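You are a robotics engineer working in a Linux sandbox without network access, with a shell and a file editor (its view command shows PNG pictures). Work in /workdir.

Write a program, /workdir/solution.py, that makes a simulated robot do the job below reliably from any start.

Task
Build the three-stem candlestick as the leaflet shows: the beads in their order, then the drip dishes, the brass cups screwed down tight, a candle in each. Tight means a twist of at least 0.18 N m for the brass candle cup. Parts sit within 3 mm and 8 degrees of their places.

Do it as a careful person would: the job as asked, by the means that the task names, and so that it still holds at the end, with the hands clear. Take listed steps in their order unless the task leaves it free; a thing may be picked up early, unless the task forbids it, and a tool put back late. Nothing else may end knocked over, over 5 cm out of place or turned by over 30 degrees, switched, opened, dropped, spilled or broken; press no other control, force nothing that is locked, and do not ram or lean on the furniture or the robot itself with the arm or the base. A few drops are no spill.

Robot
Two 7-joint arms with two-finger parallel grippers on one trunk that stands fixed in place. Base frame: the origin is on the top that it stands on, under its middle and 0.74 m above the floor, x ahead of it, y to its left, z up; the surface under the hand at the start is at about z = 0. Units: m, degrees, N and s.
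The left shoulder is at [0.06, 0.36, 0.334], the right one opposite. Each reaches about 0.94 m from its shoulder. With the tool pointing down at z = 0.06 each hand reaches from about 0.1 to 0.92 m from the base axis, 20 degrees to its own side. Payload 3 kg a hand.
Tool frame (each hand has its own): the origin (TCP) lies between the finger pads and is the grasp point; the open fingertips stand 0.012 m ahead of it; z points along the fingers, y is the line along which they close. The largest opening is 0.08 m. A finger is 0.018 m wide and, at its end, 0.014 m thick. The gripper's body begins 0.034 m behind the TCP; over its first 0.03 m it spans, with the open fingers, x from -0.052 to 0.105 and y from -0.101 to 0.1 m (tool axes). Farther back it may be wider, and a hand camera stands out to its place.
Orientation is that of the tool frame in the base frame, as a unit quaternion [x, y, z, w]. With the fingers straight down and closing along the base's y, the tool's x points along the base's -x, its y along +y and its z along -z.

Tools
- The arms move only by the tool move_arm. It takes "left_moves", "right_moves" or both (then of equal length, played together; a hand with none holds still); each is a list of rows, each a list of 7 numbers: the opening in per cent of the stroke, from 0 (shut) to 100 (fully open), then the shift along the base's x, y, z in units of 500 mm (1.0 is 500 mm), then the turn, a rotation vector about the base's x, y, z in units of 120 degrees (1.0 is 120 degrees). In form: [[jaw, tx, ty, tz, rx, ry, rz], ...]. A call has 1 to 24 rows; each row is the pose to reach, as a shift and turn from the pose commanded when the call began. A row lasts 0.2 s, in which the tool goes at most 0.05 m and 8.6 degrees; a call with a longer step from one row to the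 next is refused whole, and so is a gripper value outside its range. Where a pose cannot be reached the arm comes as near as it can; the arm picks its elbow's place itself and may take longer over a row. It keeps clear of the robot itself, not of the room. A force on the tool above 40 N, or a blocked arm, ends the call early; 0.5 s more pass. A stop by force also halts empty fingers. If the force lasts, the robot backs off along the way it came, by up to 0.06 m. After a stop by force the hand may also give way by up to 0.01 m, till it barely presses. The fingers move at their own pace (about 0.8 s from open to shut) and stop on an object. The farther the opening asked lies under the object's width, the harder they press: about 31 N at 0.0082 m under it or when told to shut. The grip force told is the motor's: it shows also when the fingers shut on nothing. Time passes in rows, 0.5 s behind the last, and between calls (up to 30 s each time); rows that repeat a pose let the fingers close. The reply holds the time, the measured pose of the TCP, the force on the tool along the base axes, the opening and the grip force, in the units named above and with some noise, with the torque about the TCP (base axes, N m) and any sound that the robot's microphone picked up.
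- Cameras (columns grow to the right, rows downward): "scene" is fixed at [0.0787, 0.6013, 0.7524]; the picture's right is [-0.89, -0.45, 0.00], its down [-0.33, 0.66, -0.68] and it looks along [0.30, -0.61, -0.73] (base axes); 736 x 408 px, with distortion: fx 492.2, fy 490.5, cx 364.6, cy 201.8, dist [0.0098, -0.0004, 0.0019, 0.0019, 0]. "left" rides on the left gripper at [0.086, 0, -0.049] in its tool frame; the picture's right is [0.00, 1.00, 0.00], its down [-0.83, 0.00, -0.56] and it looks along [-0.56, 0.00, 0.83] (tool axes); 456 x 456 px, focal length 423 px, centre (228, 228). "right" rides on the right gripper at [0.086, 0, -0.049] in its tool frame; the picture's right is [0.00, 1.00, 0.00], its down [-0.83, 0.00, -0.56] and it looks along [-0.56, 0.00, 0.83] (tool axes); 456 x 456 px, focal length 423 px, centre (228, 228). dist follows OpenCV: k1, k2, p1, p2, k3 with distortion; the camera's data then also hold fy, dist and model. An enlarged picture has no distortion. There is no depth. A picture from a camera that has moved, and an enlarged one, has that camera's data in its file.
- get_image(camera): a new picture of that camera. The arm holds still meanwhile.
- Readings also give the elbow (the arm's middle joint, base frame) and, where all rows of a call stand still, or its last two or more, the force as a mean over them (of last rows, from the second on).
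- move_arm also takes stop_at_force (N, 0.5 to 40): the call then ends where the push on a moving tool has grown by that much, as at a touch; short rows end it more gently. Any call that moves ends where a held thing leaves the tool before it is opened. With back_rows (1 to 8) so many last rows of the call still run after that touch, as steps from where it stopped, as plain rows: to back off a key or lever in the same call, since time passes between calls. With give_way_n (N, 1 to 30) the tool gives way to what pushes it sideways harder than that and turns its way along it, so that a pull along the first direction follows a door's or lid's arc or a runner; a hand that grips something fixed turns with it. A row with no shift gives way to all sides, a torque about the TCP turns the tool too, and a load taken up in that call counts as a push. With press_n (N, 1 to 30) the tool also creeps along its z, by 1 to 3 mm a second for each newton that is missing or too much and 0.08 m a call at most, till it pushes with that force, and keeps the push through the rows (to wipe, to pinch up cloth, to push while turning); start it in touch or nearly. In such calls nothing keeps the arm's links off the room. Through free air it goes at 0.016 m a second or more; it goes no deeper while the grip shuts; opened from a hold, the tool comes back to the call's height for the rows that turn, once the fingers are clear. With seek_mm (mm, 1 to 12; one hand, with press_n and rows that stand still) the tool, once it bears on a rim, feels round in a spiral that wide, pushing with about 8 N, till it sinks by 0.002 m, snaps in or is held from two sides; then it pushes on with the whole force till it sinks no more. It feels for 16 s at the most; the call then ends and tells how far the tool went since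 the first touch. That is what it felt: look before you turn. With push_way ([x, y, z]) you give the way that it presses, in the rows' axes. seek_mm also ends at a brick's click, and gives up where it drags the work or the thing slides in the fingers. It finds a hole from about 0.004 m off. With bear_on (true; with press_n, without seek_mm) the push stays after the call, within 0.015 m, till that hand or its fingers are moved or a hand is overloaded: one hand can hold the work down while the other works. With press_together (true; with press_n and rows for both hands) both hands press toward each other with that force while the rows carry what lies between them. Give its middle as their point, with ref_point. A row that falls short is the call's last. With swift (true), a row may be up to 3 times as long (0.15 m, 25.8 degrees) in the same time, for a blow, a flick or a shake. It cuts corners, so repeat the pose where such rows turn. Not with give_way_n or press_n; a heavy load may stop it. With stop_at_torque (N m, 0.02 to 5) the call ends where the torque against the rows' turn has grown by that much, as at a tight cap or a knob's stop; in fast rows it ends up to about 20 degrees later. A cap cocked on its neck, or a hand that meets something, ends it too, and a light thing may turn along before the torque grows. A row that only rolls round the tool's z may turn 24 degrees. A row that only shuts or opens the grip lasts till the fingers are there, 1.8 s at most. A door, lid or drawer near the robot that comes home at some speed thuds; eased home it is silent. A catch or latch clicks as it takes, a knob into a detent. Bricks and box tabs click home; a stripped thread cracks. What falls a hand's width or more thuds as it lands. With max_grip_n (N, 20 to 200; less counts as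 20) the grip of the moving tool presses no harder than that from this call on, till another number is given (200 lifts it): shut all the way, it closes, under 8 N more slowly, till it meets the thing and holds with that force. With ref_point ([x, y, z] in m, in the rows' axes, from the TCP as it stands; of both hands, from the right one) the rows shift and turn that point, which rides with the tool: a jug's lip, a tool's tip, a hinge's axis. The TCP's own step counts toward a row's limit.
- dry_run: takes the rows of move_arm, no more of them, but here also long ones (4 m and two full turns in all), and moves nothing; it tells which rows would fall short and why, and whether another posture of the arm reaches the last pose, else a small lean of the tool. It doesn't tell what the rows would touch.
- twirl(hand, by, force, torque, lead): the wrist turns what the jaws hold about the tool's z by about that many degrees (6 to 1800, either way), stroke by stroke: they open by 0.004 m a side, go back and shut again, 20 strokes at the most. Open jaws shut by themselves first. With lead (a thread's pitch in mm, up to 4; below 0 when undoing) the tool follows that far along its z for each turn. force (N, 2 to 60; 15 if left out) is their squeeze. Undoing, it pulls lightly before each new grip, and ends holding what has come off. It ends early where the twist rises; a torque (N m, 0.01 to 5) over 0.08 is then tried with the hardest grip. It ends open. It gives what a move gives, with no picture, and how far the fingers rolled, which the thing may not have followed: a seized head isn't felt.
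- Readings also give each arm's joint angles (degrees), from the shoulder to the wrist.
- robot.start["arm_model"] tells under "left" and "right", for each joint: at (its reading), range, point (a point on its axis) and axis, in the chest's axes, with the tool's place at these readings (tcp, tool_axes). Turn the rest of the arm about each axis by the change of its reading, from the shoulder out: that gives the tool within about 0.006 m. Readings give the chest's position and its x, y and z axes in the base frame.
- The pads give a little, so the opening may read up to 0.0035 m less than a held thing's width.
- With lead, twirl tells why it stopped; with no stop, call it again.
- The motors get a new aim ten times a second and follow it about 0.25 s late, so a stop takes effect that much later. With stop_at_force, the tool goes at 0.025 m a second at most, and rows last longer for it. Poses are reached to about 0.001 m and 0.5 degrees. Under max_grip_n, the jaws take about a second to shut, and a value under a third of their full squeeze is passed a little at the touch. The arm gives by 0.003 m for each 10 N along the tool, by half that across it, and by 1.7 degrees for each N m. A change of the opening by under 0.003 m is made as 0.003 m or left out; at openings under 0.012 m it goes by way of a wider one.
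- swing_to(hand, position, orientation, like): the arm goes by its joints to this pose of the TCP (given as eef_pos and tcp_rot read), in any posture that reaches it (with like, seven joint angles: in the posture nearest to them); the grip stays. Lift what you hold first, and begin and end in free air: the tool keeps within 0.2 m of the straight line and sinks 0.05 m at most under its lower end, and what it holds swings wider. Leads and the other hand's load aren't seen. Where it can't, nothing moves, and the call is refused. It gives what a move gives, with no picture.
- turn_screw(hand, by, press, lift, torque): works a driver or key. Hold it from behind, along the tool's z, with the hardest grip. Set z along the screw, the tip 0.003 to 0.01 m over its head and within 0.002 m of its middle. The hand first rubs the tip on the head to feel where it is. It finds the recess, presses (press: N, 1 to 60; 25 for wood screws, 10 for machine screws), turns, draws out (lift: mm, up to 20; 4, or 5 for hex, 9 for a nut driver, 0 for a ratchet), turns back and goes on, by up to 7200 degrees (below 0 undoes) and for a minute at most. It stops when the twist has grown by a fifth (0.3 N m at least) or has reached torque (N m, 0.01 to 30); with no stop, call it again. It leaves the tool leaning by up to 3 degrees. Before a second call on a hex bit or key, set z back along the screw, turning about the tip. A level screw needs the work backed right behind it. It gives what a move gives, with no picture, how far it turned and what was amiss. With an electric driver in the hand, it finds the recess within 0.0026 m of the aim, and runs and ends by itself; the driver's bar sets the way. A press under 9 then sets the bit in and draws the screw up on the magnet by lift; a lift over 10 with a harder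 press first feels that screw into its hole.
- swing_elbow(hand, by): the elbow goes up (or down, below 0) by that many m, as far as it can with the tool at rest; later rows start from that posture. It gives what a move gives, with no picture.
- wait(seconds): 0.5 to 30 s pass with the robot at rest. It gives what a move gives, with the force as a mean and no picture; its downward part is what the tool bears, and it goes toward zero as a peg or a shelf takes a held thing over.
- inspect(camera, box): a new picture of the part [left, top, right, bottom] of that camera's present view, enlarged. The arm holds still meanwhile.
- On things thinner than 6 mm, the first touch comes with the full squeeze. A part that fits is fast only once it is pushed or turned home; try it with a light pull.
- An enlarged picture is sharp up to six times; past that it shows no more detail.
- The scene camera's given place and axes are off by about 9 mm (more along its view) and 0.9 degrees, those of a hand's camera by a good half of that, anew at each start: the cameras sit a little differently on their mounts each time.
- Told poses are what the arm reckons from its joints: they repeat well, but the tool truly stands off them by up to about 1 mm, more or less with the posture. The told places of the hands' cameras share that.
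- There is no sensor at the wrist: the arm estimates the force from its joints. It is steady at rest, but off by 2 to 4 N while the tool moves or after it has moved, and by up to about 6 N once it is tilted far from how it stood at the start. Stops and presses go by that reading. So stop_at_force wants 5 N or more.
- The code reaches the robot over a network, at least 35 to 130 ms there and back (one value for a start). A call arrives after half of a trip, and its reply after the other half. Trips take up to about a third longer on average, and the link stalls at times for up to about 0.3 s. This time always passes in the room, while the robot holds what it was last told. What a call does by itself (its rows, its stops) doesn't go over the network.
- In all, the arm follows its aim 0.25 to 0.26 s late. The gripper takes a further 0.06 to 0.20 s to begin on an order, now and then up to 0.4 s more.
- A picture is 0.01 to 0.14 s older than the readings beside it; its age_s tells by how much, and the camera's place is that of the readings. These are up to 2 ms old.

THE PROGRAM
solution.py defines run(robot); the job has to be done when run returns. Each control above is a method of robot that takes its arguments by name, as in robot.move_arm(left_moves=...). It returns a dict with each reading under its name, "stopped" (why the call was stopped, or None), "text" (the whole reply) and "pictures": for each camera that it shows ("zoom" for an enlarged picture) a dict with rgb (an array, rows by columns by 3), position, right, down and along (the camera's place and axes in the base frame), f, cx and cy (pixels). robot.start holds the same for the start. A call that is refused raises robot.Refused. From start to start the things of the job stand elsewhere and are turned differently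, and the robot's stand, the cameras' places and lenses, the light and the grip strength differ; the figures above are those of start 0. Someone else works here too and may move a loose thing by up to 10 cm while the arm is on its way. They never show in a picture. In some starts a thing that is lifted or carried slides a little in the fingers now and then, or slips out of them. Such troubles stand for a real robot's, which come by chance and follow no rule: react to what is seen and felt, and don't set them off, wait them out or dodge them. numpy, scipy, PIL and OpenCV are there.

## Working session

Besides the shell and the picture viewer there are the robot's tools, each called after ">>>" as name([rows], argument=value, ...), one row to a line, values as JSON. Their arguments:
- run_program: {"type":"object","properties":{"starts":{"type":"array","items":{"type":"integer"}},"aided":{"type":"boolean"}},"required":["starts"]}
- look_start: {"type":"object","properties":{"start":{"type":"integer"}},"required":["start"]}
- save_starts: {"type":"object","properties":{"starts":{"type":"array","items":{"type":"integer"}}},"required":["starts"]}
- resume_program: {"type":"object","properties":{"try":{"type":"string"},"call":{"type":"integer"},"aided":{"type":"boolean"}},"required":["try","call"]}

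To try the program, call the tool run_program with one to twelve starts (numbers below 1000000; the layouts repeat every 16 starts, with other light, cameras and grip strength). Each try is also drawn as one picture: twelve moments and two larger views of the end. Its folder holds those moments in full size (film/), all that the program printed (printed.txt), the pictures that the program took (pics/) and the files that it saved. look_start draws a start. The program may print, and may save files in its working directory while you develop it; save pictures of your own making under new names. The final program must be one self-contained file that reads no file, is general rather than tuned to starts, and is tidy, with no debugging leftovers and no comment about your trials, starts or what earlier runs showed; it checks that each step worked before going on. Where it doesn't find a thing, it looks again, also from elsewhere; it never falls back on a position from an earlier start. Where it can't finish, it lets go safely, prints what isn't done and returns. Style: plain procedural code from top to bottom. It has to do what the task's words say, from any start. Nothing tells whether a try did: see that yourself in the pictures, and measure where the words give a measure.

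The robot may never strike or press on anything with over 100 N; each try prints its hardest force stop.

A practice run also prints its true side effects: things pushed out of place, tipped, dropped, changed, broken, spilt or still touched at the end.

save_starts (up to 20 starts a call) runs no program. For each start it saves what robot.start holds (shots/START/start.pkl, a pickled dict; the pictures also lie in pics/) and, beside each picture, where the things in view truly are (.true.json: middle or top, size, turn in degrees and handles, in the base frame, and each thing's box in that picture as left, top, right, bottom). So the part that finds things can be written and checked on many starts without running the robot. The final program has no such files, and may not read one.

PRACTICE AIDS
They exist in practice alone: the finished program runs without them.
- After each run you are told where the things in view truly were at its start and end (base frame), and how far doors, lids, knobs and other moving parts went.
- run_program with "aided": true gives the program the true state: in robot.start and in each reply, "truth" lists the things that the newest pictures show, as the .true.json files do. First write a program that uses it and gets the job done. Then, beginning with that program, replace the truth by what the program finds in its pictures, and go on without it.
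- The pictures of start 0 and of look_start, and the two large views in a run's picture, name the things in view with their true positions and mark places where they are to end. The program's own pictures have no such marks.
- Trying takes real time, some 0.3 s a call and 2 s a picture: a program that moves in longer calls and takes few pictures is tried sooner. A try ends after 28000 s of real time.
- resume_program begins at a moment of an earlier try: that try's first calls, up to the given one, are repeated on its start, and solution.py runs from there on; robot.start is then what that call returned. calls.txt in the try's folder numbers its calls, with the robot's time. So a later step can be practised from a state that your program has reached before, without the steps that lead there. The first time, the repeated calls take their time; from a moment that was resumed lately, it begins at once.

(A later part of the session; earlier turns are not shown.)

```bash
cd /workdir && cut -c1-170 runs/021_start1/printed.txt
```

```text
start t 1289.7 q7 96.4 yaw -66.2 Tz 0.020 [-0.6, -2.8, 1.6] [0.3857, -0.1405, 0.1411] 0.0425 0.0 cup ([0.385, -0.14, 0.132], -109.0) base []
olled: 378.0 | strokes: 6 | stopped: it turns too hard, or the strokes slip, at about 0.33 N m
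twirl t 1340.7 q7 -65.5 yaw 97.7 Tz -0.050 [-1.4, -1.8, -0.9] [0.3841, -0.1401, 0.1404] 0.0428 0.0 cup ([0.384, -0.14, 0.131], -103.0) base []
back t 1344.1 q7 -124.9 yaw 157.7 Tz 0.020 [1.2, -0.6, 0.9] [0.3842, -0.1402, 0.1401] 0.04 0.1 cup ([0.384, -0.14, 0.131], -103.0) base []
free t 1346.2 q7 -120.8 yaw 153.7 Tz 0.000 [1.4, -0.9, 0.6] [0.3841, -0.1401, 0.14] 0.04 0.1 cup ([0.384, -0.14, 0.131], -103.0) base []
free t 1348.2 q7 -117.1 yaw 150.0 Tz 0.040 [2.8, -1.6, 1.3] [0.384, -0.1401, 0.14] 0.04 0.0 cup ([0.384, -0.14, 0.131], -103.0) base []
free t 1350.2 q7 -112.9 yaw 145.8 Tz -0.110 [1.6, -2.3, 0.9] [0.384, -0.14, 0.1408] 0.04 0.0 cup ([0.384, -0.14, 0.131], -103.0) base []
free t 1352.2 q7 -109.1 yaw 142.1 Tz -0.110 [0.0, -1.8, 1.2] [0.3839, -0.1399, 0.1407] 0.04 0.0 cup ([0.384, -0.14, 0.131], -103.0) base []
shut t 1354.4 q7 -109.1 yaw 142.1 Tz -0.110 [0.3, -1.5, 1.1] [0.384, -0.1399, 0.1407] 0.0274 22.5 cup ([0.384, -0.14, 0.131], -103.0) base []
tighten t 1356.4 q7 -105.1 yaw 138.4 Tz 0.020 [-3.7, -2.6, 1.9] [0.3837, -0.1397, 0.1405] 0.0277 21.7 cup ([0.384, -0.14, 0.131], -103.0) base []
tighten t 1358.5 q7 -101.2 yaw 134.1 Tz -0.010 [-5.0, 0.2, 1.9] [0.3837, -0.1396, 0.1405] 0.0277 22.6 cup ([0.384, -0.14, 0.131], -104.0) base []
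tighten t 1360.5 q7 -97.2 yaw 129.9 Tz 0.090 [-0.6, -1.0, 1.3] [0.3839, -0.1398, 0.1405] 0.0281 22.5 cup ([0.384, -0.14, 0.131], -104.0) base []
tighten t 1362.5 q7 -93.0 yaw 126.3 Tz 0.060 [-2.1, 2.6, 1.3] [0.3835, -0.1392, 0.1405] 0.0277 21.8 cup ([0.384, -0.14, 0.131], -104.0) base []
tighten t 1364.5 q7 -88.9 yaw 122.0 Tz -0.020 [-0.3, -0.7, 2.3] [0.3841, -0.14, 0.1405] 0.0277 22.2 cup ([0.384, -0.14, 0.131], -104.0) base []
tighten t 1366.5 q7 -85.5 yaw 118.2 Tz 0.130 [-0.4, -0.5, 1.9] [0.3838, -0.1395, 0.1405] 0.0277 22.5 cup ([0.384, -0.14, 0.131], -104.0) base []
tighten t 1368.5 q7 -81.5 yaw 114.1 Tz -0.100 [-0.2, -1.8, 1.4] [0.3841, -0.1399, 0.1405] 0.0277 21.9 cup ([0.384, -0.14, 0.131], -104.0) base []
tighten t 1370.8 q7 -77.5 yaw 110.2 Tz 0.030 [0.6, -1.0, 1.4] [0.384, -0.1395, 0.1405] 0.0277 21.9 cup ([0.384, -0.14, 0.131], -104.0) base []
tighten t 1372.8 q7 -73.2 yaw 105.9 Tz -0.130 [0.4, -2.3, 1.0] [0.3841, -0.1398, 0.1405] 0.0277 22.1 cup ([0.384, -0.14, 0.131], -104.0) base []
tighten t 1374.8 q7 -69.4 yaw 102.1 Tz 0.110 [-1.3, 1.5, 2.1] [0.3839, -0.1389, 0.1409] 0.0277 22.6 cup ([0.384, -0.14, 0.131], -105.0) base []
tighten t 1376.8 q7 -65.6 yaw 98.2 Tz 0.200 [-0.9, 0.8, 1.7] [0.384, -0.1393, 0.1408] 0.0277 22.4 cup ([0.384, -0.14, 0.131], -105.0) base []
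tighten t 1378.8 q7 -61.5 yaw 94.2 Tz -0.030 [-1.7, 1.1, 0.6] [0.3841, -0.1391, 0.1409] 0.0277 21.9 cup ([0.384, -0.14, 0.131], -105.0) base []
loosen t 1380.9 q7 -65.1 yaw 97.4 Tz -0.070 [-0.4, -1.6, 1.3] [0.3843, -0.1397, 0.1409] 0.0277 21.8 cup ([0.384, -0.14, 0.131], -105.0) base []
loosen t 1382.9 q7 -69.6 yaw 101.7 Tz -0.050 [0.7, -2.9, 0.7] [0.3845, -0.1404, 0.1411] 0.0277 22.1 cup ([0.384, -0.14, 0.131], -105.0) base []
loosen t 1384.9 q7 -73.1 yaw 105.4 Tz -0.240 [-0.4, -0.8, -0.5] [0.3842, -0.1398, 0.1409] 0.0277 22.4 cup ([0.384, -0.14, 0.131], -104.0) base []
loosen t 1386.9 q7 -77.2 yaw 109.3 Tz -0.300 [0.6, -2.2, 0.2] [0.3844, -0.1403, 0.1409] 0.0277 22.0 cup ([0.384, -0.14, 0.131], -104.0) base []
loosen t 1388.9 q7 -81.6 yaw 113.4 Tz -0.080 [0.6, -3.4, -0.1] [0.3843, -0.1401, 0.141] 0.0277 21.9 cup ([0.384, -0.14, 0.131], -104.0) base []
loosen t 1391.0 q7 -85.1 yaw 117.5 Tz -0.070 [0.3, -4.0, -0.5] [0.3843, -0.1401, 0.1411] 0.0277 22.1 cup ([0.384, -0.14, 0.131], -104.0) base []
loosen t 1393.1 q7 -89.2 yaw 121.3 Tz -0.180 [-1.3, -6.2, 2.2] [0.3845, -0.1405, 0.1411] 0.0277 22.6 cup ([0.384, -0.14, 0.131], -104.0) base []
loosen t 1395.1 q7 -93.3 yaw 125.5 Tz -0.220 [-0.7, -1.7, -0.7] [0.3841, -0.1398, 0.1411] 0.0277 22.1 cup ([0.384, -0.14, 0.131], -103.0) base []
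loosen t 1397.1 q7 -97.6 yaw 129.6 Tz -0.120 [0.3, -6.0, 2.3] [0.3846, -0.1406, 0.1408] 0.0281 22.1 cup ([0.384, -0.14, 0.131], -103.0) base []
loosen t 1399.2 q7 -101.2 yaw 133.8 Tz -0.010 [0.6, -5.9, -0.2] [0.3843, -0.1399, 0.1409] 0.0277 21.9 cup ([0.384, -0.14, 0.131], -103.0) base []
loosen t 1401.2 q7 -105.5 yaw 137.9 Tz -0.080 [2.3, -7.2, 1.3] [0.3846, -0.1403, 0.1409] 0.0277 21.7 cup ([0.384, -0.14, 0.131], -103.0) base []
loosen t 1403.2 q7 -109.0 yaw 141.6 Tz -0.190 [-0.6, -4.4, 2.6] [0.3841, -0.1398, 0.1409] 0.0274 21.7 cup ([0.384, -0.14, 0.131], -103.0) base []
loosen t 1405.2 q7 -113.2 yaw 145.6 Tz -0.210 [0.7, -3.8, -1.2] [0.3844, -0.1401, 0.1409] 0.0277 21.7 cup ([0.384, -0.14, 0.131], -102.0) base []
loosen t 1407.2 q7 -117.1 yaw 149.5 Tz -0.190 [2.6, -4.4, -0.7] [0.3846, -0.1402, 0.1411] 0.0277 22.1 cup ([0.384, -0.14, 0.131], -102.0) base []
loosen t 1409.2 q7 -121.1 yaw 153.8 Tz -0.090 [-0.2, -2.0, 0.6] [0.3841, -0.1401, 0.1409] 0.0277 21.7 cup ([0.384, -0.14, 0.131], -102.0) base []
loosen t 1411.2 q7 -124.8 yaw 157.6 Tz -0.190 [1.2, -5.2, 3.6] [0.3848, -0.1403, 0.1409] 0.0274 22.1 cup ([0.384, -0.14, 0.131], -102.0) base []
tighten t 1413.3 q7 -121.6 yaw 154.2 Tz 0.190 [1.9, -4.8, 1.2] [0.3844, -0.1401, 0.141] 0.0277 21.6 cup ([0.384, -0.14, 0.131], -102.0) base []
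tighten t 1415.3 q7 -116.8 yaw 150.0 Tz 0.040 [-1.1, -5.0, 3.4] [0.384, -0.1398, 0.1409] 0.0277 21.4 cup ([0.384, -0.14, 0.131], -102.0) base []
tighten t 1417.4 q7 -113.1 yaw 146.1 Tz 0.030 [-1.4, -5.4, 2.4] [0.3839, -0.1397, 0.1409] 0.0277 22.0 cup ([0.384, -0.14, 0.131], -102.0) base []
tighten t 1419.5 q7 -109.3 yaw 141.9 Tz -0.040 [-2.6, -6.4, 2.5] [0.3836, -0.1396, 0.1408] 0.0274 22.1 cup ([0.384, -0.14, 0.131], -102.0) base []
tighten t 1421.5 q7 -105.2 yaw 138.3 Tz 0.210 [-4.2, -0.5, 2.1] [0.3836, -0.1395, 0.1409] 0.0277 22.5 cup ([0.384, -0.14, 0.131], -103.0) base []
tighten t 1423.6 q7 -100.8 yaw 133.9 Tz 0.150 [-2.5, 1.7, -0.4] [0.3836, -0.1394, 0.1408] 0.0277 21.6 cup ([0.384, -0.14, 0.131], -103.0) base []
tighten t 1425.6 q7 -97.7 yaw 130.2 Tz 0.140 [-1.1, -0.8, -0.5] [0.3837, -0.1394, 0.1408] 0.0277 21.9 cup ([0.384, -0.14, 0.131], -103.0) base []
tighten t 1427.6 q7 -93.1 yaw 125.9 Tz -0.010 [-1.8, -1.0, 1.4] [0.3838, -0.1395, 0.1409] 0.0277 21.5 cup ([0.384, -0.14, 0.131], -103.0) base []
tighten t 1429.6 q7 -89.1 yaw 122.1 Tz 0.020 [-3.3, -0.7, 1.4] [0.3837, -0.1393, 0.1409] 0.0277 21.7 cup ([0.384, -0.14, 0.131], -103.0) base []
tighten t 1431.6 q7 -85.0 yaw 118.2 Tz 0.090 [-3.6, -4.1, 4.5] [0.3838, -0.1394, 0.1409] 0.0277 21.7 cup ([0.384, -0.14, 0.131], -103.0) base []
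tighten t 1433.7 q7 -81.6 yaw 114.2 Tz -0.080 [-0.3, -3.1, 1.3] [0.3839, -0.1394, 0.1408] 0.0277 22.1 cup ([0.384, -0.14, 0.131], -103.0) base []
tighten t 1435.7 q7 -77.5 yaw 110.1 Tz -0.020 [-2.2, 0.5, 0.9] [0.3839, -0.1392, 0.1409] 0.0277 21.9 cup ([0.384, -0.14, 0.131], -103.0) base []
tighten t 1437.7 q7 -73.6 yaw 106.3 Tz -0.010 [-0.9, -0.7, -0.2] [0.3841, -0.1397, 0.1408] 0.0277 21.4 cup ([0.384, -0.14, 0.131], -104.0) base []
tighten t 1439.8 q7 -69.5 yaw 102.3 Tz 0.090 [-2.7, 1.4, 1.0] [0.3841, -0.139, 0.1409] 0.0277 21.9 cup ([0.384, -0.14, 0.131], -104.0) base []
tighten t 1441.8 q7 -65.7 yaw 98.3 Tz 0.180 [-0.4, -3.6, 2.5] [0.3843, -0.1397, 0.141] 0.0277 21.9 cup ([0.384, -0.14, 0.131], -104.0) base []
tighten t 1443.8 q7 -61.5 yaw 94.2 Tz 0.050 [-0.2, -0.2, 1.1] [0.3843, -0.1389, 0.141] 0.0277 22.2 cup ([0.384, -0.14, 0.131], -104.0) base []
```

```bash
cd /workdir && ls && ls src dev && wc -l src/*.py && cat dev/build.sh && cat src/a_head.py src/b_const.py src/b_kinds.py src/c_geom.py
```

```text
dev
pics
runs
shots
solution.py
src
start0
view
dev:
base0.py
build.sh
cal.pkl
cal1.py
collect.py
data.py
exp.py
exp2.py
exp3.py
exp4.py
fake.py
fits.pkl
kin.py
lib.py
look.py
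mont.py
note.py
stem1.py
stub.py
t1.py
t10.py
t11.py
t12.py
t13.py
t2.py
t3.py
t4.py
t5.py
t6.py
t7.py
t8.py
t9.py
trace.py
v1.py
v2.py
v3.py
v4.py
v5.py
v6.py
v7.py

src:
a_head.py
b_const.py
b_kinds.py
c_geom.py
d_coll.py
d_stand.py
e_move.py
f_view.py
g_fit.py
h_find.py
i_parts.py
j_plan.py
k_act.py
l_job.py
   25 src/a_head.py
   15 src/b_const.py
   46 src/b_kinds.py
  126 src/c_geom.py
  137 src/d_coll.py
   36 src/d_stand.py
  166 src/e_move.py
  103 src/f_view.py
  123 src/g_fit.py
  157 src/h_find.py
  189 src/i_parts.py
  169 src/j_plan.py
  175 src/k_act.py
   87 src/l_job.py
 1554 total
#!/bin/bash
# usage: build.sh out extra-files...
cd /workdir; out=$1; shift; cat src/[a-y]_*.py "$@" > $out
"""Build the three-stem candlestick: beads, drip dishes, screwed-on cups, candles.

The hand cameras are calibrated and the table is surveyed.  Every part is then
measured by fitting its shape to enlarged pictures, stood upright if need be,
put on its stem and checked.  Lengths are in metres; poses are 4 x 4 matrices
in the base frame.
"""
import heapq

import cv2
import numpy as np
from scipy.optimize import least_squares
from scipy.spatial.transform import Rotation

HANDS = ("left", "right")
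OTHER = {"left": "right", "right": "left"}
UP = np.array([0.0, 0.0, 1.0])
MM = 0.001

world = {}  # the robot, its last readings and all that has been measured


class Setback(Exception):
    """A step did not work out; the scene has to be looked at afresh."""


FULL_OPENING = 0.08
FAR_ENOUGH = 0.03   # gaps beyond this count as free
SWING_ROOM = 0.02   # room kept while the arm swings
READY = (0, -35, 0, 135, 0, 80, 0)    # joint angles, degrees
PARKED = (0, -80, 0, 120, 0, 80, 0)
CAMERA_MOUNT = np.array([[0, -0.829, -0.5592, 0.086], [1, 0, 0, 0], [0, -0.5592, 0.829, -0.049], [0, 0, 0, 1]])

BOARD_HALF = (0.14, 0.32, 0.012)
LEAFLET_HALF_WIDTH = 0.21
STAND_HALF = (0.04, 0.118, 0.042)
TIPS = np.array([(0, -0.09, 0.122), (0, 0, 0.14), (0, 0.09, 0.122)])  # the stems' tops, from the stand's middle
RACK_REACH, RACK_TOP = 0.033, 0.033  # the candles' rack, round each candle
HANDLING_GRIP = 25  # N
TIGHT = 0.3         # N m, with a margin over what is asked


def kind(colour, outline, circles, rounding=1, either_way=False, shown_from=-100):
    """A round part: its outline (radius, height) and the circles on it that show, in mm from its middle.

    A circle is (radius, height, end it is seen from, least cosine between that end and the line of sight).
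    """
    if either_way:
        top = outline[-1][1]
        circles = circles + [(6.2, top, 1, 0.25), (4.7, top - 1.5, 1, 0.6)]
        circles += [(r, -z, -end, least) for r, z, end, least in circles]
        outline = [(r, -z) for r, z in outline[::-1] if z] + outline
    outline, circles = np.array(outline) * MM, np.reshape(circles, (-1, 4)) * (MM, MM, 1, 1)
    return {"outline": outline, "circles": circles, "colour": colour, "either way": either_way,
            "radius": outline[:, 0].max(), "height": np.ptp(outline[:, 1]), "rounding": rounding * MM,
            "shown from": shown_from * MM}


KINDS = {
    "green": kind("green", [(18, 0), (17.9, 5), (16.5, 11.5), (13.2, 17)], [(13.3, 17, 1, 0.1)], 5, True),
    "blue": kind("blue", [(20.9, 0), (20.2, 4), (18.6, 8), (15.6, 12), (10.6, 16)], [], 12, True),
    "purple": kind("purple", [(22, 0), (21.5, 4.2), (12.1, 16)], [(12.1, 16, 1, 0.1)], 12, True),
    "yellow": kind("yellow", [(15, 0), (15, 13), (13, 15)], [(13.4, 15, 1, 0.1)], 2, True),
    "orange": kind("orange", [(25, 0), (24.5, 4.6), (21, 8.6), (16, 11)], [], 8, True),
    "dish": kind("white", [(17.5, -8), (22.5, -5), (27, -0.6), (27, 8)],
                 [(27, 8, 1, 0.1), (24, 8, 1, 0.1), (4.5, -3.2, 1, 0.55), (5.5, -8, -1, 0.2)], 2),
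    "cup": kind("yellow", [(13, -17), (13.4, -16), (13.4, 15.5), (12.9, 17)],
                [(11.5, 17, 1, 0.15), (12.9, 17, 1, 0.15), (5, -17, -1, 0.2), (13, -17, -1, 0.15)]),
    "candle": kind("red", [(9.8, -41), (9.8, 28), (7.8, 35), (2.5, 41)], [], 2, shown_from=-17),
    "tip": kind("yellow", [(4, -19.7), (4, -1), (3, 0)], [(3, 0, 1, 0.1)]),
}

# Typical colours as (log red/green, log blue/green).
COLOURS = {
    "green": [(-0.24, -0.3)], "blue": [(-0.24, 0.36)], "purple": [(0.38, 0.34)], "red": [(1.1, -0.17)],
    "orange": [(0.55, -0.72), (0.8, -1.05)], "yellow": [(0.08, -0.68), (0.22, -0.95), (0.42, -1.4)],
    "plain": [(0.0, -0.03), (0.1, -0.2), (0.17, -0.32), (0.32, -0.2), (0.29, -0.47)],
}

# The leaflet's steps, as (part, stem).
JOB = [("green", 0), ("green", 2), ("purple", 1), ("blue", 0), ("blue", 2), ("yellow", 1), ("orange", 1)]
JOB += [(name, stem) for name in ("dish", "cup", "candle") for stem in (0, 2, 1)]
SUNK = {"dish": 0.010, "cup": 0.018}  # how far the next part reaches down into these
RESTING_TILTS = {"candle": (90,), "cup": (75, 90, 105), "yellow": (75, 90), "dish": (20, 40, 65, 90, 130, 155)}
GRIP_ABOVE_MIDDLE = {"dish": 0.002, "cup": 0.006, "candle": 0.016}
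RIGHTS_ITSELF = {"dish": 86, "candle": 1}  # from tilts under this, in degrees, a part drops upright

# ------------------------------------------------------------------ geometry

def unit(v):
    v = np.asarray(v, float)
    return v / np.maximum(np.linalg.norm(v, axis=-1, keepdims=True), 1e-12)


def angle_between(a, b):
    return np.degrees(np.arccos(np.clip(np.sum(unit(a) * unit(b), -1), -1, 1)))


def pose(position=(0, 0, 0), rotation=np.eye(3)):
    T = np.eye(4)
    T[:3, :3], T[:3, 3] = rotation, position
    return T


def turn(axis, degrees):
    return Rotation.from_rotvec(unit(axis) * np.radians(degrees)).as_matrix()


def shifted(T, shift):
    T = np.array(T)
    T[..., :3, 3] += shift
    return T


def backed(T, distance):
    """The tool pose drawn back along its own fingers."""
    return shifted(T, -distance * T[..., :3, 2])


def raised(T, distance):
    return shifted(T, distance * UP)


def apply(T, points):
    return points @ np.swapaxes(T[..., :3, :3], -1, -2) + T[..., None, :3, 3]


def upright_to(axis):
    """The least rotation that takes z to the axis."""
    hinge = np.cross(UP, axis)
    return turn(hinge if np.linalg.norm(hinge) > 1e-9 else (1, 0, 0), angle_between(UP, axis))


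def tool_rotation(yaw, lean=0.0):
    """Fingers down, turned by yaw; a positive lean raises the camera's side."""
    return turn(UP, yaw) @ turn((0, 1, 0), lean) @ np.diag([-1.0, 1.0, -1.0])


# ---------------------------------------------------------------- kinematics

def read_arm(start, hand):
    model = start["arm_model"][hand]
    chest = pose(start["chest position"], np.array(start["chest axes"]).T)
    tool = pose(model["tcp"], Rotation.from_matrix(np.array(model["tool_axes"]).T).as_matrix())
    return {"at": np.radians(model["at"]), "range": np.radians(model["range"]),
            "point": apply(chest, np.array(model["point"])),
            "axis": unit(np.array(model["axis"]) @ chest[:3, :3].T), "tool": chest @ tool}


def forward(hand, postures):
    """Tool poses, joint points and joint axes for a batch of postures."""
    arm = world["arms"][hand]
    postures = np.atleast_2d(postures)
    T = np.tile(np.eye(4), (len(postures), 1, 1))
    points, axes = [], []
    for j in range(7):
        points.append(T[:, :3, :3] @ arm["point"][j] + T[:, :3, 3])
        axes.append(T[:, :3, :3] @ arm["axis"][j])
        K = np.cross(np.eye(3), arm["axis"][j])
        by = (postures[:, j] - arm["at"][j])[:, None, None]
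        T[:, :3, :3] = T[:, :3, :3] @ (np.eye(3) + np.sin(by) * K + (1 - np.cos(by)) * (K @ K))
        T[:, :3, 3] = points[-1] - T[:, :3, :3] @ arm["point"][j]
    return T @ arm["tool"], np.stack(points, 1), np.stack(axes, 1)


def strain(hand, postures):
    """How awkward the postures are (near a limit, elbow or wrist twisted), with its gradient."""
    low, high = world["arms"][hand]["range"].T
    near_low, near_high = np.exp((low - postures) / 0.12), np.exp((postures - high) / 0.12)
    twist = np.array([0.02, 0.03, 0.15, 0.0, 0.08, 0.0, 0.0])
    cost = (near_low + near_high + twist * postures ** 2).sum(-1)
    return cost, (near_high - near_low) / 0.12 + 2 * twist * postures


def inverse(hand, poses, postures, relax=0):
    """Postures for the poses, from the given ones; the first `relax` steps also ease the strain."""
    low, high = world["arms"][hand]["range"].T
    q = np.array(postures, float)
    for step in range(relax + 14):
        T, points, axes = forward(hand, q)
        twist = Rotation.from_matrix(poses[:, :3, :3] @ np.swapaxes(T[:, :3, :3], 1, 2)).as_rotvec()
        error = np.hstack([poses[:, :3, 3] - T[:, :3, 3], 0.3 * twist])
        J = np.concatenate([np.cross(axes, T[:, None, :3, 3] - points), 0.3 * axes], 2)
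        ease = np.clip(-0.5 * strain(hand, q)[1], -0.15, 0.15) * (step < relax)
        wanted = error[..., None] - np.swapaxes(J, 1, 2) @ ease[..., None]
        change = ease + (J @ np.linalg.solve(np.swapaxes(J, 1, 2) @ J + 3e-4 * np.eye(6), wanted))[..., 0]
        change /= np.maximum(1, np.abs(change).max(1, keepdims=True) / 0.4)
        q = np.clip(q + change, low + 0.04, high - 0.04)
        if step >= relax and np.abs(error).max() < 0.1 * MM:
            break
    return q, np.linalg.norm(error, axis=1) < 0.5 * MM


def first_guesses(hand, poses):
    """Several starting postures for each pose: the elbow to either side, the wrist roughly rolled."""
    arm = world["arms"][hand]
    out = poses[:, :3, 3] - 0.2 * poses[:, :3, 2] - arm["point"][0]
    bearing = np.arctan2(out[:, 1], out[:, 0]) * arm["axis"][0, 2]
    far = np.clip((np.hypot(out[:, 0], out[:, 1]) - 0.3) / 0.45, 0, 1)
    guesses = []
    for elbow, wrist in ((0, 0), (0.8, 0), (-0.8, 0), (0, 1.5), (0, -1.5)):
        q = np.zeros((len(poses), 7))
        q[:, 0], q[:, 2], q[:, 4] = bearing - elbow, elbow, wrist
        q[:, 1], q[:, 3], q[:, 5] = -0.1 + far, 2.7 - 1.5 * far, 0.8
        T, _, axes = forward(hand, q)
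        has, wants = T[:, :3, 1], poses[:, :3, 1]
        roll = np.arctan2(np.sum(np.cross(has, wants) * axes[:, 6], 1), np.sum(has * wants, 1))
        middle = arm["range"][6].mean()
        q[:, 6] = (roll - middle + np.pi) % (2 * np.pi) - np.pi + middle
        guesses.append(q)
    return np.stack(guesses, 1)
```

```bash
cd /workdir && cat src/d_coll.py src/d_stand.py src/e_move.py
```

```text
# ---------------------------------------------------------------- collisions

def box(T, half, rounding=0.0):
    return {"pose": T, "half": np.array(half, float) - rounding, "rounding": rounding}


def cylinder(centre, axis, radius, half_length, rounding=0.0):
    return box(pose(centre, upright_to(axis)), (radius, half_length), rounding)


def capsule(a, b, radius):
    a, b = np.asarray(a, float), np.asarray(b, float)
    return cylinder((a + b) / 2, b - a, radius, np.linalg.norm(b - a) / 2 + radius, radius)


def distance_to(shape, points):
    local = np.abs((points - shape["pose"][:3, 3]) @ shape["pose"][:3, :3])
    if len(shape["half"]) == 2:
        local = np.stack([np.hypot(local[..., 0], local[..., 1]), local[..., 2]], -1)
    over = local - shape["half"]
    outside = np.sqrt(np.sum(np.maximum(over, 0) ** 2, -1))
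    return outside + np.minimum(over.max(-1), 0) - shape["rounding"]


def clearance(balls, shapes):
    """The least gap, up to FAR_ENOUGH, between each set of balls (x, y, z, radius) and the shapes."""
    centres = balls[..., :3].mean(1)
    spread = (np.linalg.norm(balls[..., :3] - centres[:, None], axis=-1) + balls[..., 3]).max(1)
    gaps = np.full(len(balls), FAR_ENOUGH)
    for shape in shapes:
        near = np.flatnonzero(distance_to(shape, centres) - spread < gaps)
        if len(near):
            gap = distance_to(shape, balls[near, :, :3]) - balls[near, :, 3]
            gaps[near] = np.minimum(gaps[near], gap.min(1))
    return gaps


def box_skin(low, high, step, margin):
    """Balls all over the faces of a box."""
    ticks = [np.linspace(a, b, int(np.ceil((b - a) / step)) + 1) for a, b in zip(low, high)]
    grid = np.stack(np.meshgrid(*ticks), -1).reshape(-1, 3)
    skin = grid[(np.isclose(grid, low) | np.isclose(grid, high)).any(1)]
    return np.column_stack([skin, np.full(len(skin), margin)])


def gripper_balls(opening):
    """The fingers and the gripper's body, in the tool frame, as separate sets of balls."""
    finger = box_skin((-0.009, 0, -0.034), (0.009, 0.014, 0.012), 0.008, 0.001)
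    finger[:, 1] += opening / 2 + np.clip(-finger[:, 2] - 0.004, 0, 0.03) * 0.45 * (finger[:, 1] > 0)
    camera = box_skin((-0.014, -0.015, -0.028), (0.014, 0.015, 0.002), 0.015, 0.004)
    camera[:, :3] = apply(CAMERA_MOUNT @ pose(rotation=turn(UP, 90)), camera[:, :3]) + (0.0, 0, -0.004)
    return [np.vstack([finger, finger * (1, -1, 1, 1)]),
            box_skin((-0.018, -0.1, -0.06), (0.018, 0.1, -0.035), 0.013, 0.005),
            np.vstack([camera, box_skin((-0.052, -0.018, -0.082), (-0.03, 0.018, -0.044), 0.013, 0.004),
                       [(x, 0, -0.1 + 0.33 * (x - 0.03), 0.012) for x in (0.04, 0.055, 0.07)]]),
            np.array([(0, y, z, 0.032) for y in np.linspace(-0.08, 0.08, 7) for z in (-0.08, -0.115)]
                     + [(0, 0, z, 0.055) for z in (-0.145, -0.18, -0.215, -0.25)])]


def part_balls(name, grip):
    """A held part in the tool frame; grip is its pose there."""
    ring = np.radians(np.arange(0, 360, 30))
    skin = np.array([(r * np.cos(a), r * np.sin(a), z) for r, z in KINDS[name]["outline"] for a in ring])
    return np.column_stack([apply(grip, skin), np.zeros(len(skin))])


def tool_clearance(poses, ball_sets, shapes):
    gaps = np.full(len(poses), FAR_ENOUGH)
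    for balls in ball_sets:
        free = np.flatnonzero(gaps > -0.002)
        radii = np.broadcast_to(balls[:, 3:], (len(free), len(balls), 1))
        placed = np.concatenate([apply(poses[free], balls[:, :3]), radii], 2)
        gaps[free] = np.minimum(gaps[free], clearance(placed, shapes))
    return gaps


def link_balls(hand, postures):
    """The arm from above the shoulder to the wrist."""
    _, point, axis = forward(hand, postures)
    along = unit(np.sum((point[:, 4] - point[:, 3]) * axis[:, 4], 1, keepdims=True) * axis[:, 4])
    balls = [(point[:, 1] + t * (point[:, 2] - point[:, 1]), 0.07) for t in (0.7, 0.9)]
    balls += [(point[:, 3] + side * axis[:, 3], 0.07) for side in (-0.05, 0.05)]
    balls += [(point[:, 4] - back * along, 0.07) for back in (0.32, 0.25)]
    balls += [(point[:, 4] - back * along + side * axis[:, 5], radius)
              for back in (0.17, 0.09, 0.0) for side, radius in ((0.0, 0.062), (0.07, 0.06))]
    return np.stack([np.column_stack([c, np.full(len(c), r)]) for c, r in balls], 1)


def robot_shapes(hand):
    """What the hand has to keep clear of on the robot itself: trunk, both pedestals, the other arm."""
    shapes = [capsule((0, 0, 0), (0, 0, 0.9), 0.04), box(pose((0, 0, 0.0)), (0.085, 0.045, 0.05)),
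              box(pose((0, 0, 0.95)), (0.13, 0.15, 0.15))]
    for side in HANDS:
        shoulder = world["arms"][side]["point"][0]
        foot = shoulder * (1, 1, 0)
        shapes += [capsule(foot, shoulder, 0.075), capsule(foot + (-0.09, 0, 0.04), foot + (-0.02, 0, 0.04), 0.08),
                   box(pose(foot + (-0.07, 0, 0)), (0.085, 0.096, 0.025), 0.015)]
    T, point, axis = (v[0] for v in forward(OTHER[hand], posture(OTHER[hand])))
    shapes += [capsule(point[1] - 0.06 * axis[1], point[1] + 0.06 * axis[1], 0.08),
               capsule(point[1], point[2], 0.085), capsule(point[3], point[4], 0.11),
               capsule(point[4], T[:3, 3] - 0.07 * T[:3, 2], 0.13)]
    return shapes


def part_shape(part):
    shape = KINDS[part["kind"]]
    return cylinder(part["centre"], part["axis"], shape["radius"], shape["height"] / 2, shape["rounding"])


def things(without_part=None, without_stem=None):
    """What stands and lies about on the table and the board."""
    parts = [part_shape(part) for part in world["parts"] if part is not without_part]
    return world["room"] + world["rack"] + stand_shapes(without_stem) + parts


def obstacles(hand, without_part=None):
    return robot_shapes(hand) + world["floors"] + things(without_part)


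def postures_for(hand, stages, shapes):
    """For each series of poses, the easiest posture to begin it in, and its strain (infinite where none is clear)."""
    guesses = first_guesses(hand, stages[0])
    first = np.hstack([inverse(hand, np.repeat(stages[0], guesses.shape[1], 0), guesses.reshape(-1, 7), relax)[0]
                       .reshape(guesses.shape) for relax in (26, 2)])
    series, count = first.shape[:2]
    first, cost = first.reshape(-1, 7), np.zeros(series * count)
    for poses in stages:
        alive = np.flatnonzero(np.isfinite(cost))
        if len(alive):
            q, reached = inverse(hand, poses[alive // count], first[alive])
            gaps = clearance(link_balls(hand, q), shapes)
            here = np.where(reached & (gaps > -0.008), strain(hand, q)[0] + 30 * (FAR_ENOUGH - gaps), np.inf)
            cost[alive] = np.maximum(cost[alive], here)
    best = cost.reshape(-1, count).argmin(1) + count * np.arange(series)
    return first[best], cost[best]



# ----------------------------------------------------------------- the stand

def stack_top(names):
    """The height at which the next part rests on a stack of these."""
    return STAND_HALF[2] + sum(KINDS[name]["height"] - SUNK.get(name, 0) for name in names)


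def on_stem(stem, height):
    return apply(world["stand"], TIPS * (1, 1, 0))[stem] + height * UP


def crown(stem):
    """The topmost thing of a stem: its kind, its height, and from where up it shows."""
    stack = world["stacks"][stem]
    if stack and stack[-1] in ("cup", "candle"):
        return stack[-1], stack_top(stack[:-1]) + KINDS[stack[-1]]["height"] / 2, None
    return "tip", TIPS[stem, 2], stack_top(stack) - TIPS[stem, 2] + 0.002


def stand_base():
    return box(world["stand"], STAND_HALF)


def stand_shapes(without_stem=None):
    if world["stand"] is None:
        return []
    shapes = [stand_base()]
    for stem, stack in enumerate(world["stacks"]):
        if stem != without_stem:
            shapes.append(capsule(on_stem(stem, 0), on_stem(stem, TIPS[stem, 2] - 0.004), 0.006))
        for level, name in enumerate(stack):
            centre = on_stem(stem, stack_top(stack[:level]) + KINDS[name]["height"] / 2)
            shapes.append(part_shape({"kind": name, "centre": centre, "axis": UP}))
    return shapes

# -------------------------------------------------------------------- motion

def call(control, **arguments):
    """Use a control of the robot and keep its readings."""
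    reply = getattr(world["robot"], control)(**arguments)
    if "t" in reply:
        world["readings"] = reply
    return reply


def tool_pose(hand):
    readings = world["readings"]
    return pose(readings[hand + "_eef_pos"], Rotation.from_quat(readings[hand + "_tcp_rot"]).as_matrix())


def posture(hand):
    return np.radians(world["readings"][hand + "_joint angles"])


def grip_width(hand):
    return world["readings"][hand + "_grip_width"]


def rows_through(hand, poses):
    now = tool_pose(hand)
    jaw = 100 * world["opening"][hand] / FULL_OPENING
    twists = Rotation.from_matrix(poses[:, :3, :3] @ now[:3, :3].T).as_rotvec(degrees=True)
    rows = np.column_stack([np.full(len(poses), jaw), (poses[:, :3, 3] - now[:3, 3]) / 0.5, twists / 120])
    return {hand + "_moves": rows.tolist()}


def move(hand, poses, **options):
    """Take the tool through the poses, one a row; tell why the move stopped, if it did."""
    return call("move_arm", **rows_through(hand, poses), **options)["stopped"]


def line(start, end, step):
    shift = end[:3, 3] - start[:3, 3]
    twist = Rotation.from_matrix(end[:3, :3] @ start[:3, :3].T).as_rotvec()
    count = int(np.clip(np.ceil(max(np.linalg.norm(shift) / step, np.linalg.norm(twist) / 0.1)), 1, 24))
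    return np.array([pose(start[:3, 3] + t * shift, Rotation.from_rotvec(t * twist).as_matrix() @ start[:3, :3])
                     for t in np.arange(1, count + 1) / count])


def slide(hand, T, step=0.02, **options):
    return move(hand, line(tool_pose(hand), T, step), **options)


def set_jaws(hand, opening, **options):
    world["opening"][hand] = float(np.clip(opening, 0, FULL_OPENING))
    slide(hand, tool_pose(hand), **options)


def carried_balls(hand):
    held = world["held"]
    load = [part_balls(held["part"]["kind"], held["grip"])] if held and held["hand"] == hand else []
    return gripper_balls(grip_width(hand)) + load


def path_gaps(hand, start, end, shapes):
    """Tool places, and gaps to the shapes, while the joints go straight from one posture to the other."""
    t = np.linspace(0, 1, 4 + int(np.abs(end - start).sum() / 0.06))
    path = start + t[:, None] * (end - start)
    T = forward(hand, path)[0]
    gaps = np.minimum(tool_clearance(T, carried_balls(hand), shapes), clearance(link_balls(hand, path), shapes))
    return T[:, :3, 3], gaps


def path_is_clear(hand, start, end, shapes):
    """The way may be as narrow as its ends are, but has to widen away from them."""
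    places, gaps = path_gaps(hand, start, end, shapes)
    from_start, from_end = (np.linalg.norm(places - places[i], axis=1) for i in (0, -1))
    needed = np.minimum(gaps[0] + 0.1 * from_start, gaps[-1] + 0.1 * from_end) - 0.002
    return (gaps >= np.minimum(needed, SWING_ROOM)).all()


def waypoints(hand, start, goal):
    """Postures to travel by: above both ends, above the middle, and drawn in toward the shoulder."""
    ends = np.array([start, (start + goal) / 2, goal])
    poses = forward(hand, ends)[0]
    rises = (0.03, 0.07, 0.13, 0.22)
    above, reached = inverse(hand, np.concatenate([shifted(poses, rise * UP) for rise in rises]), np.tile(ends, (len(rises), 1)))
    drawn_in = [(q[0] + q[2], lift, 0, elbow, 0, np.radians(180) - lift - elbow, q[6])
                for q in ends for lift, elbow in np.radians([(-35, 135), (-25, 155), (-5, 140)])]
    return [start, goal] + list(above[reached]) + list(np.array(drawn_in))


def find_route(hand, goal, shapes):
    """The quickest clear chain of postures that leads to the goal, or None."""
    nodes = np.array(waypoints(hand, posture(hand), goal))
    seconds = 0.8 + np.degrees(np.abs(nodes[:, None] - nodes)).max(2) / 42
    seconds += 4 * np.linalg.norm(forward(hand, nodes)[0][:, None, :3, 3] - forward(hand, nodes)[0][:, :3, 3], axis=2)
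    queue, settled = [(0, 0, [0])], set()
    while queue:
        _, spent, chain = heapq.heappop(queue)
        last = chain[-1]
        if last in settled or (last and not path_is_clear(hand, nodes[chain[-2]], nodes[last], shapes)):
            continue
        if last == 1:
            return nodes[chain[1:]]
        settled.add(last)
        for other in set(range(len(nodes))) - settled:
            cost = spent + seconds[last, other]
            heapq.heappush(queue, (cost + (other != 1) * seconds[other, 1], cost, chain + [other]))
    return None


def swing(hand, q):
    T = forward(hand, q)[0][0]
    return call("swing_to", hand=hand, position=T[:3, 3].tolist(), like=np.degrees(q).tolist(),
                orientation=Rotation.from_matrix(T[:3, :3]).as_quat().tolist())["stopped"]


def follow(hand, q):
    """Lead the tool, row by row, the way it would go if the joints went straight to the posture."""
    start = posture(hand)
    path = forward(hand, start + np.linspace(0, 1, 200)[:, None] * (q - start))[0]
    shifts = np.linalg.norm(np.diff(path[:, :3, 3], axis=0), axis=1)
    twists = Rotation.from_matrix(path[1:, :3, :3] @ np.swapaxes(path[:-1, :3, :3], 1, 2)).magnitude()
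    progress = np.cumsum(np.maximum(shifts / 0.035, np.degrees(twists) / 6))
    marks = np.linspace(0, progress[-1], int(progress[-1]) + 2)[1:]
    path = path[1 + np.minimum(np.searchsorted(progress, marks), len(progress) - 1)]
    for first in range(0, len(path), 24):
        stopped = move(hand, path[first:first + 24])
        if stopped:
            return stopped
    return None


def go_leg(hand, q):
    """Swing where the joints' way is roomy and plain; close to the robot itself, or leaning back, use rows."""
    places, gaps = path_gaps(hand, posture(hand), q, robot_shapes(hand))
    astray = np.linalg.norm(np.cross(places - places[0], unit(places[-1] - places[0])), axis=1).max()
    sinks = places[[0, -1], 2].min() - places[:, 2].min()
    if gaps.min() >= FAR_ENOUGH and astray < 0.16 and sinks < 0.04 and places[:, 2].max() < 0.55:
        try:
            return swing(hand, q)
        except world["robot"].Refused:
            pass
    return follow(hand, q)


def travel(hand, goal):
    """Bring the arm to a posture through free air; tell whether it got there."""
    held = world["held"]
    shapes = obstacles(hand, held and held["part"])
    route = find_route(hand, goal, shapes)
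    for q in [] if route is None else route:
        stopped = go_leg(hand, q)
        if stopped:
            raise Setback(f"the {hand} arm was stopped on its way: {stopped}")
    return route is not None


def take_turn(hand):
    """Lean the other arm back, out of this one's way, and bring this one forward."""
    for side, wanted in ((OTHER[hand], PARKED), (hand, READY)):
        if (tool_pose(side)[2, 3] > 0.55) != (wanted is PARKED):
            for stage in (READY, wanted):
                q = np.radians(stage)
                q[6] = np.clip(posture(side)[6], -2, 0.5)
                if np.abs(q - posture(side)).max() > 0.1 and not travel(side, q):
                    raise Setback(f"the {side} arm found no way")
    world["working hand"] = hand
```

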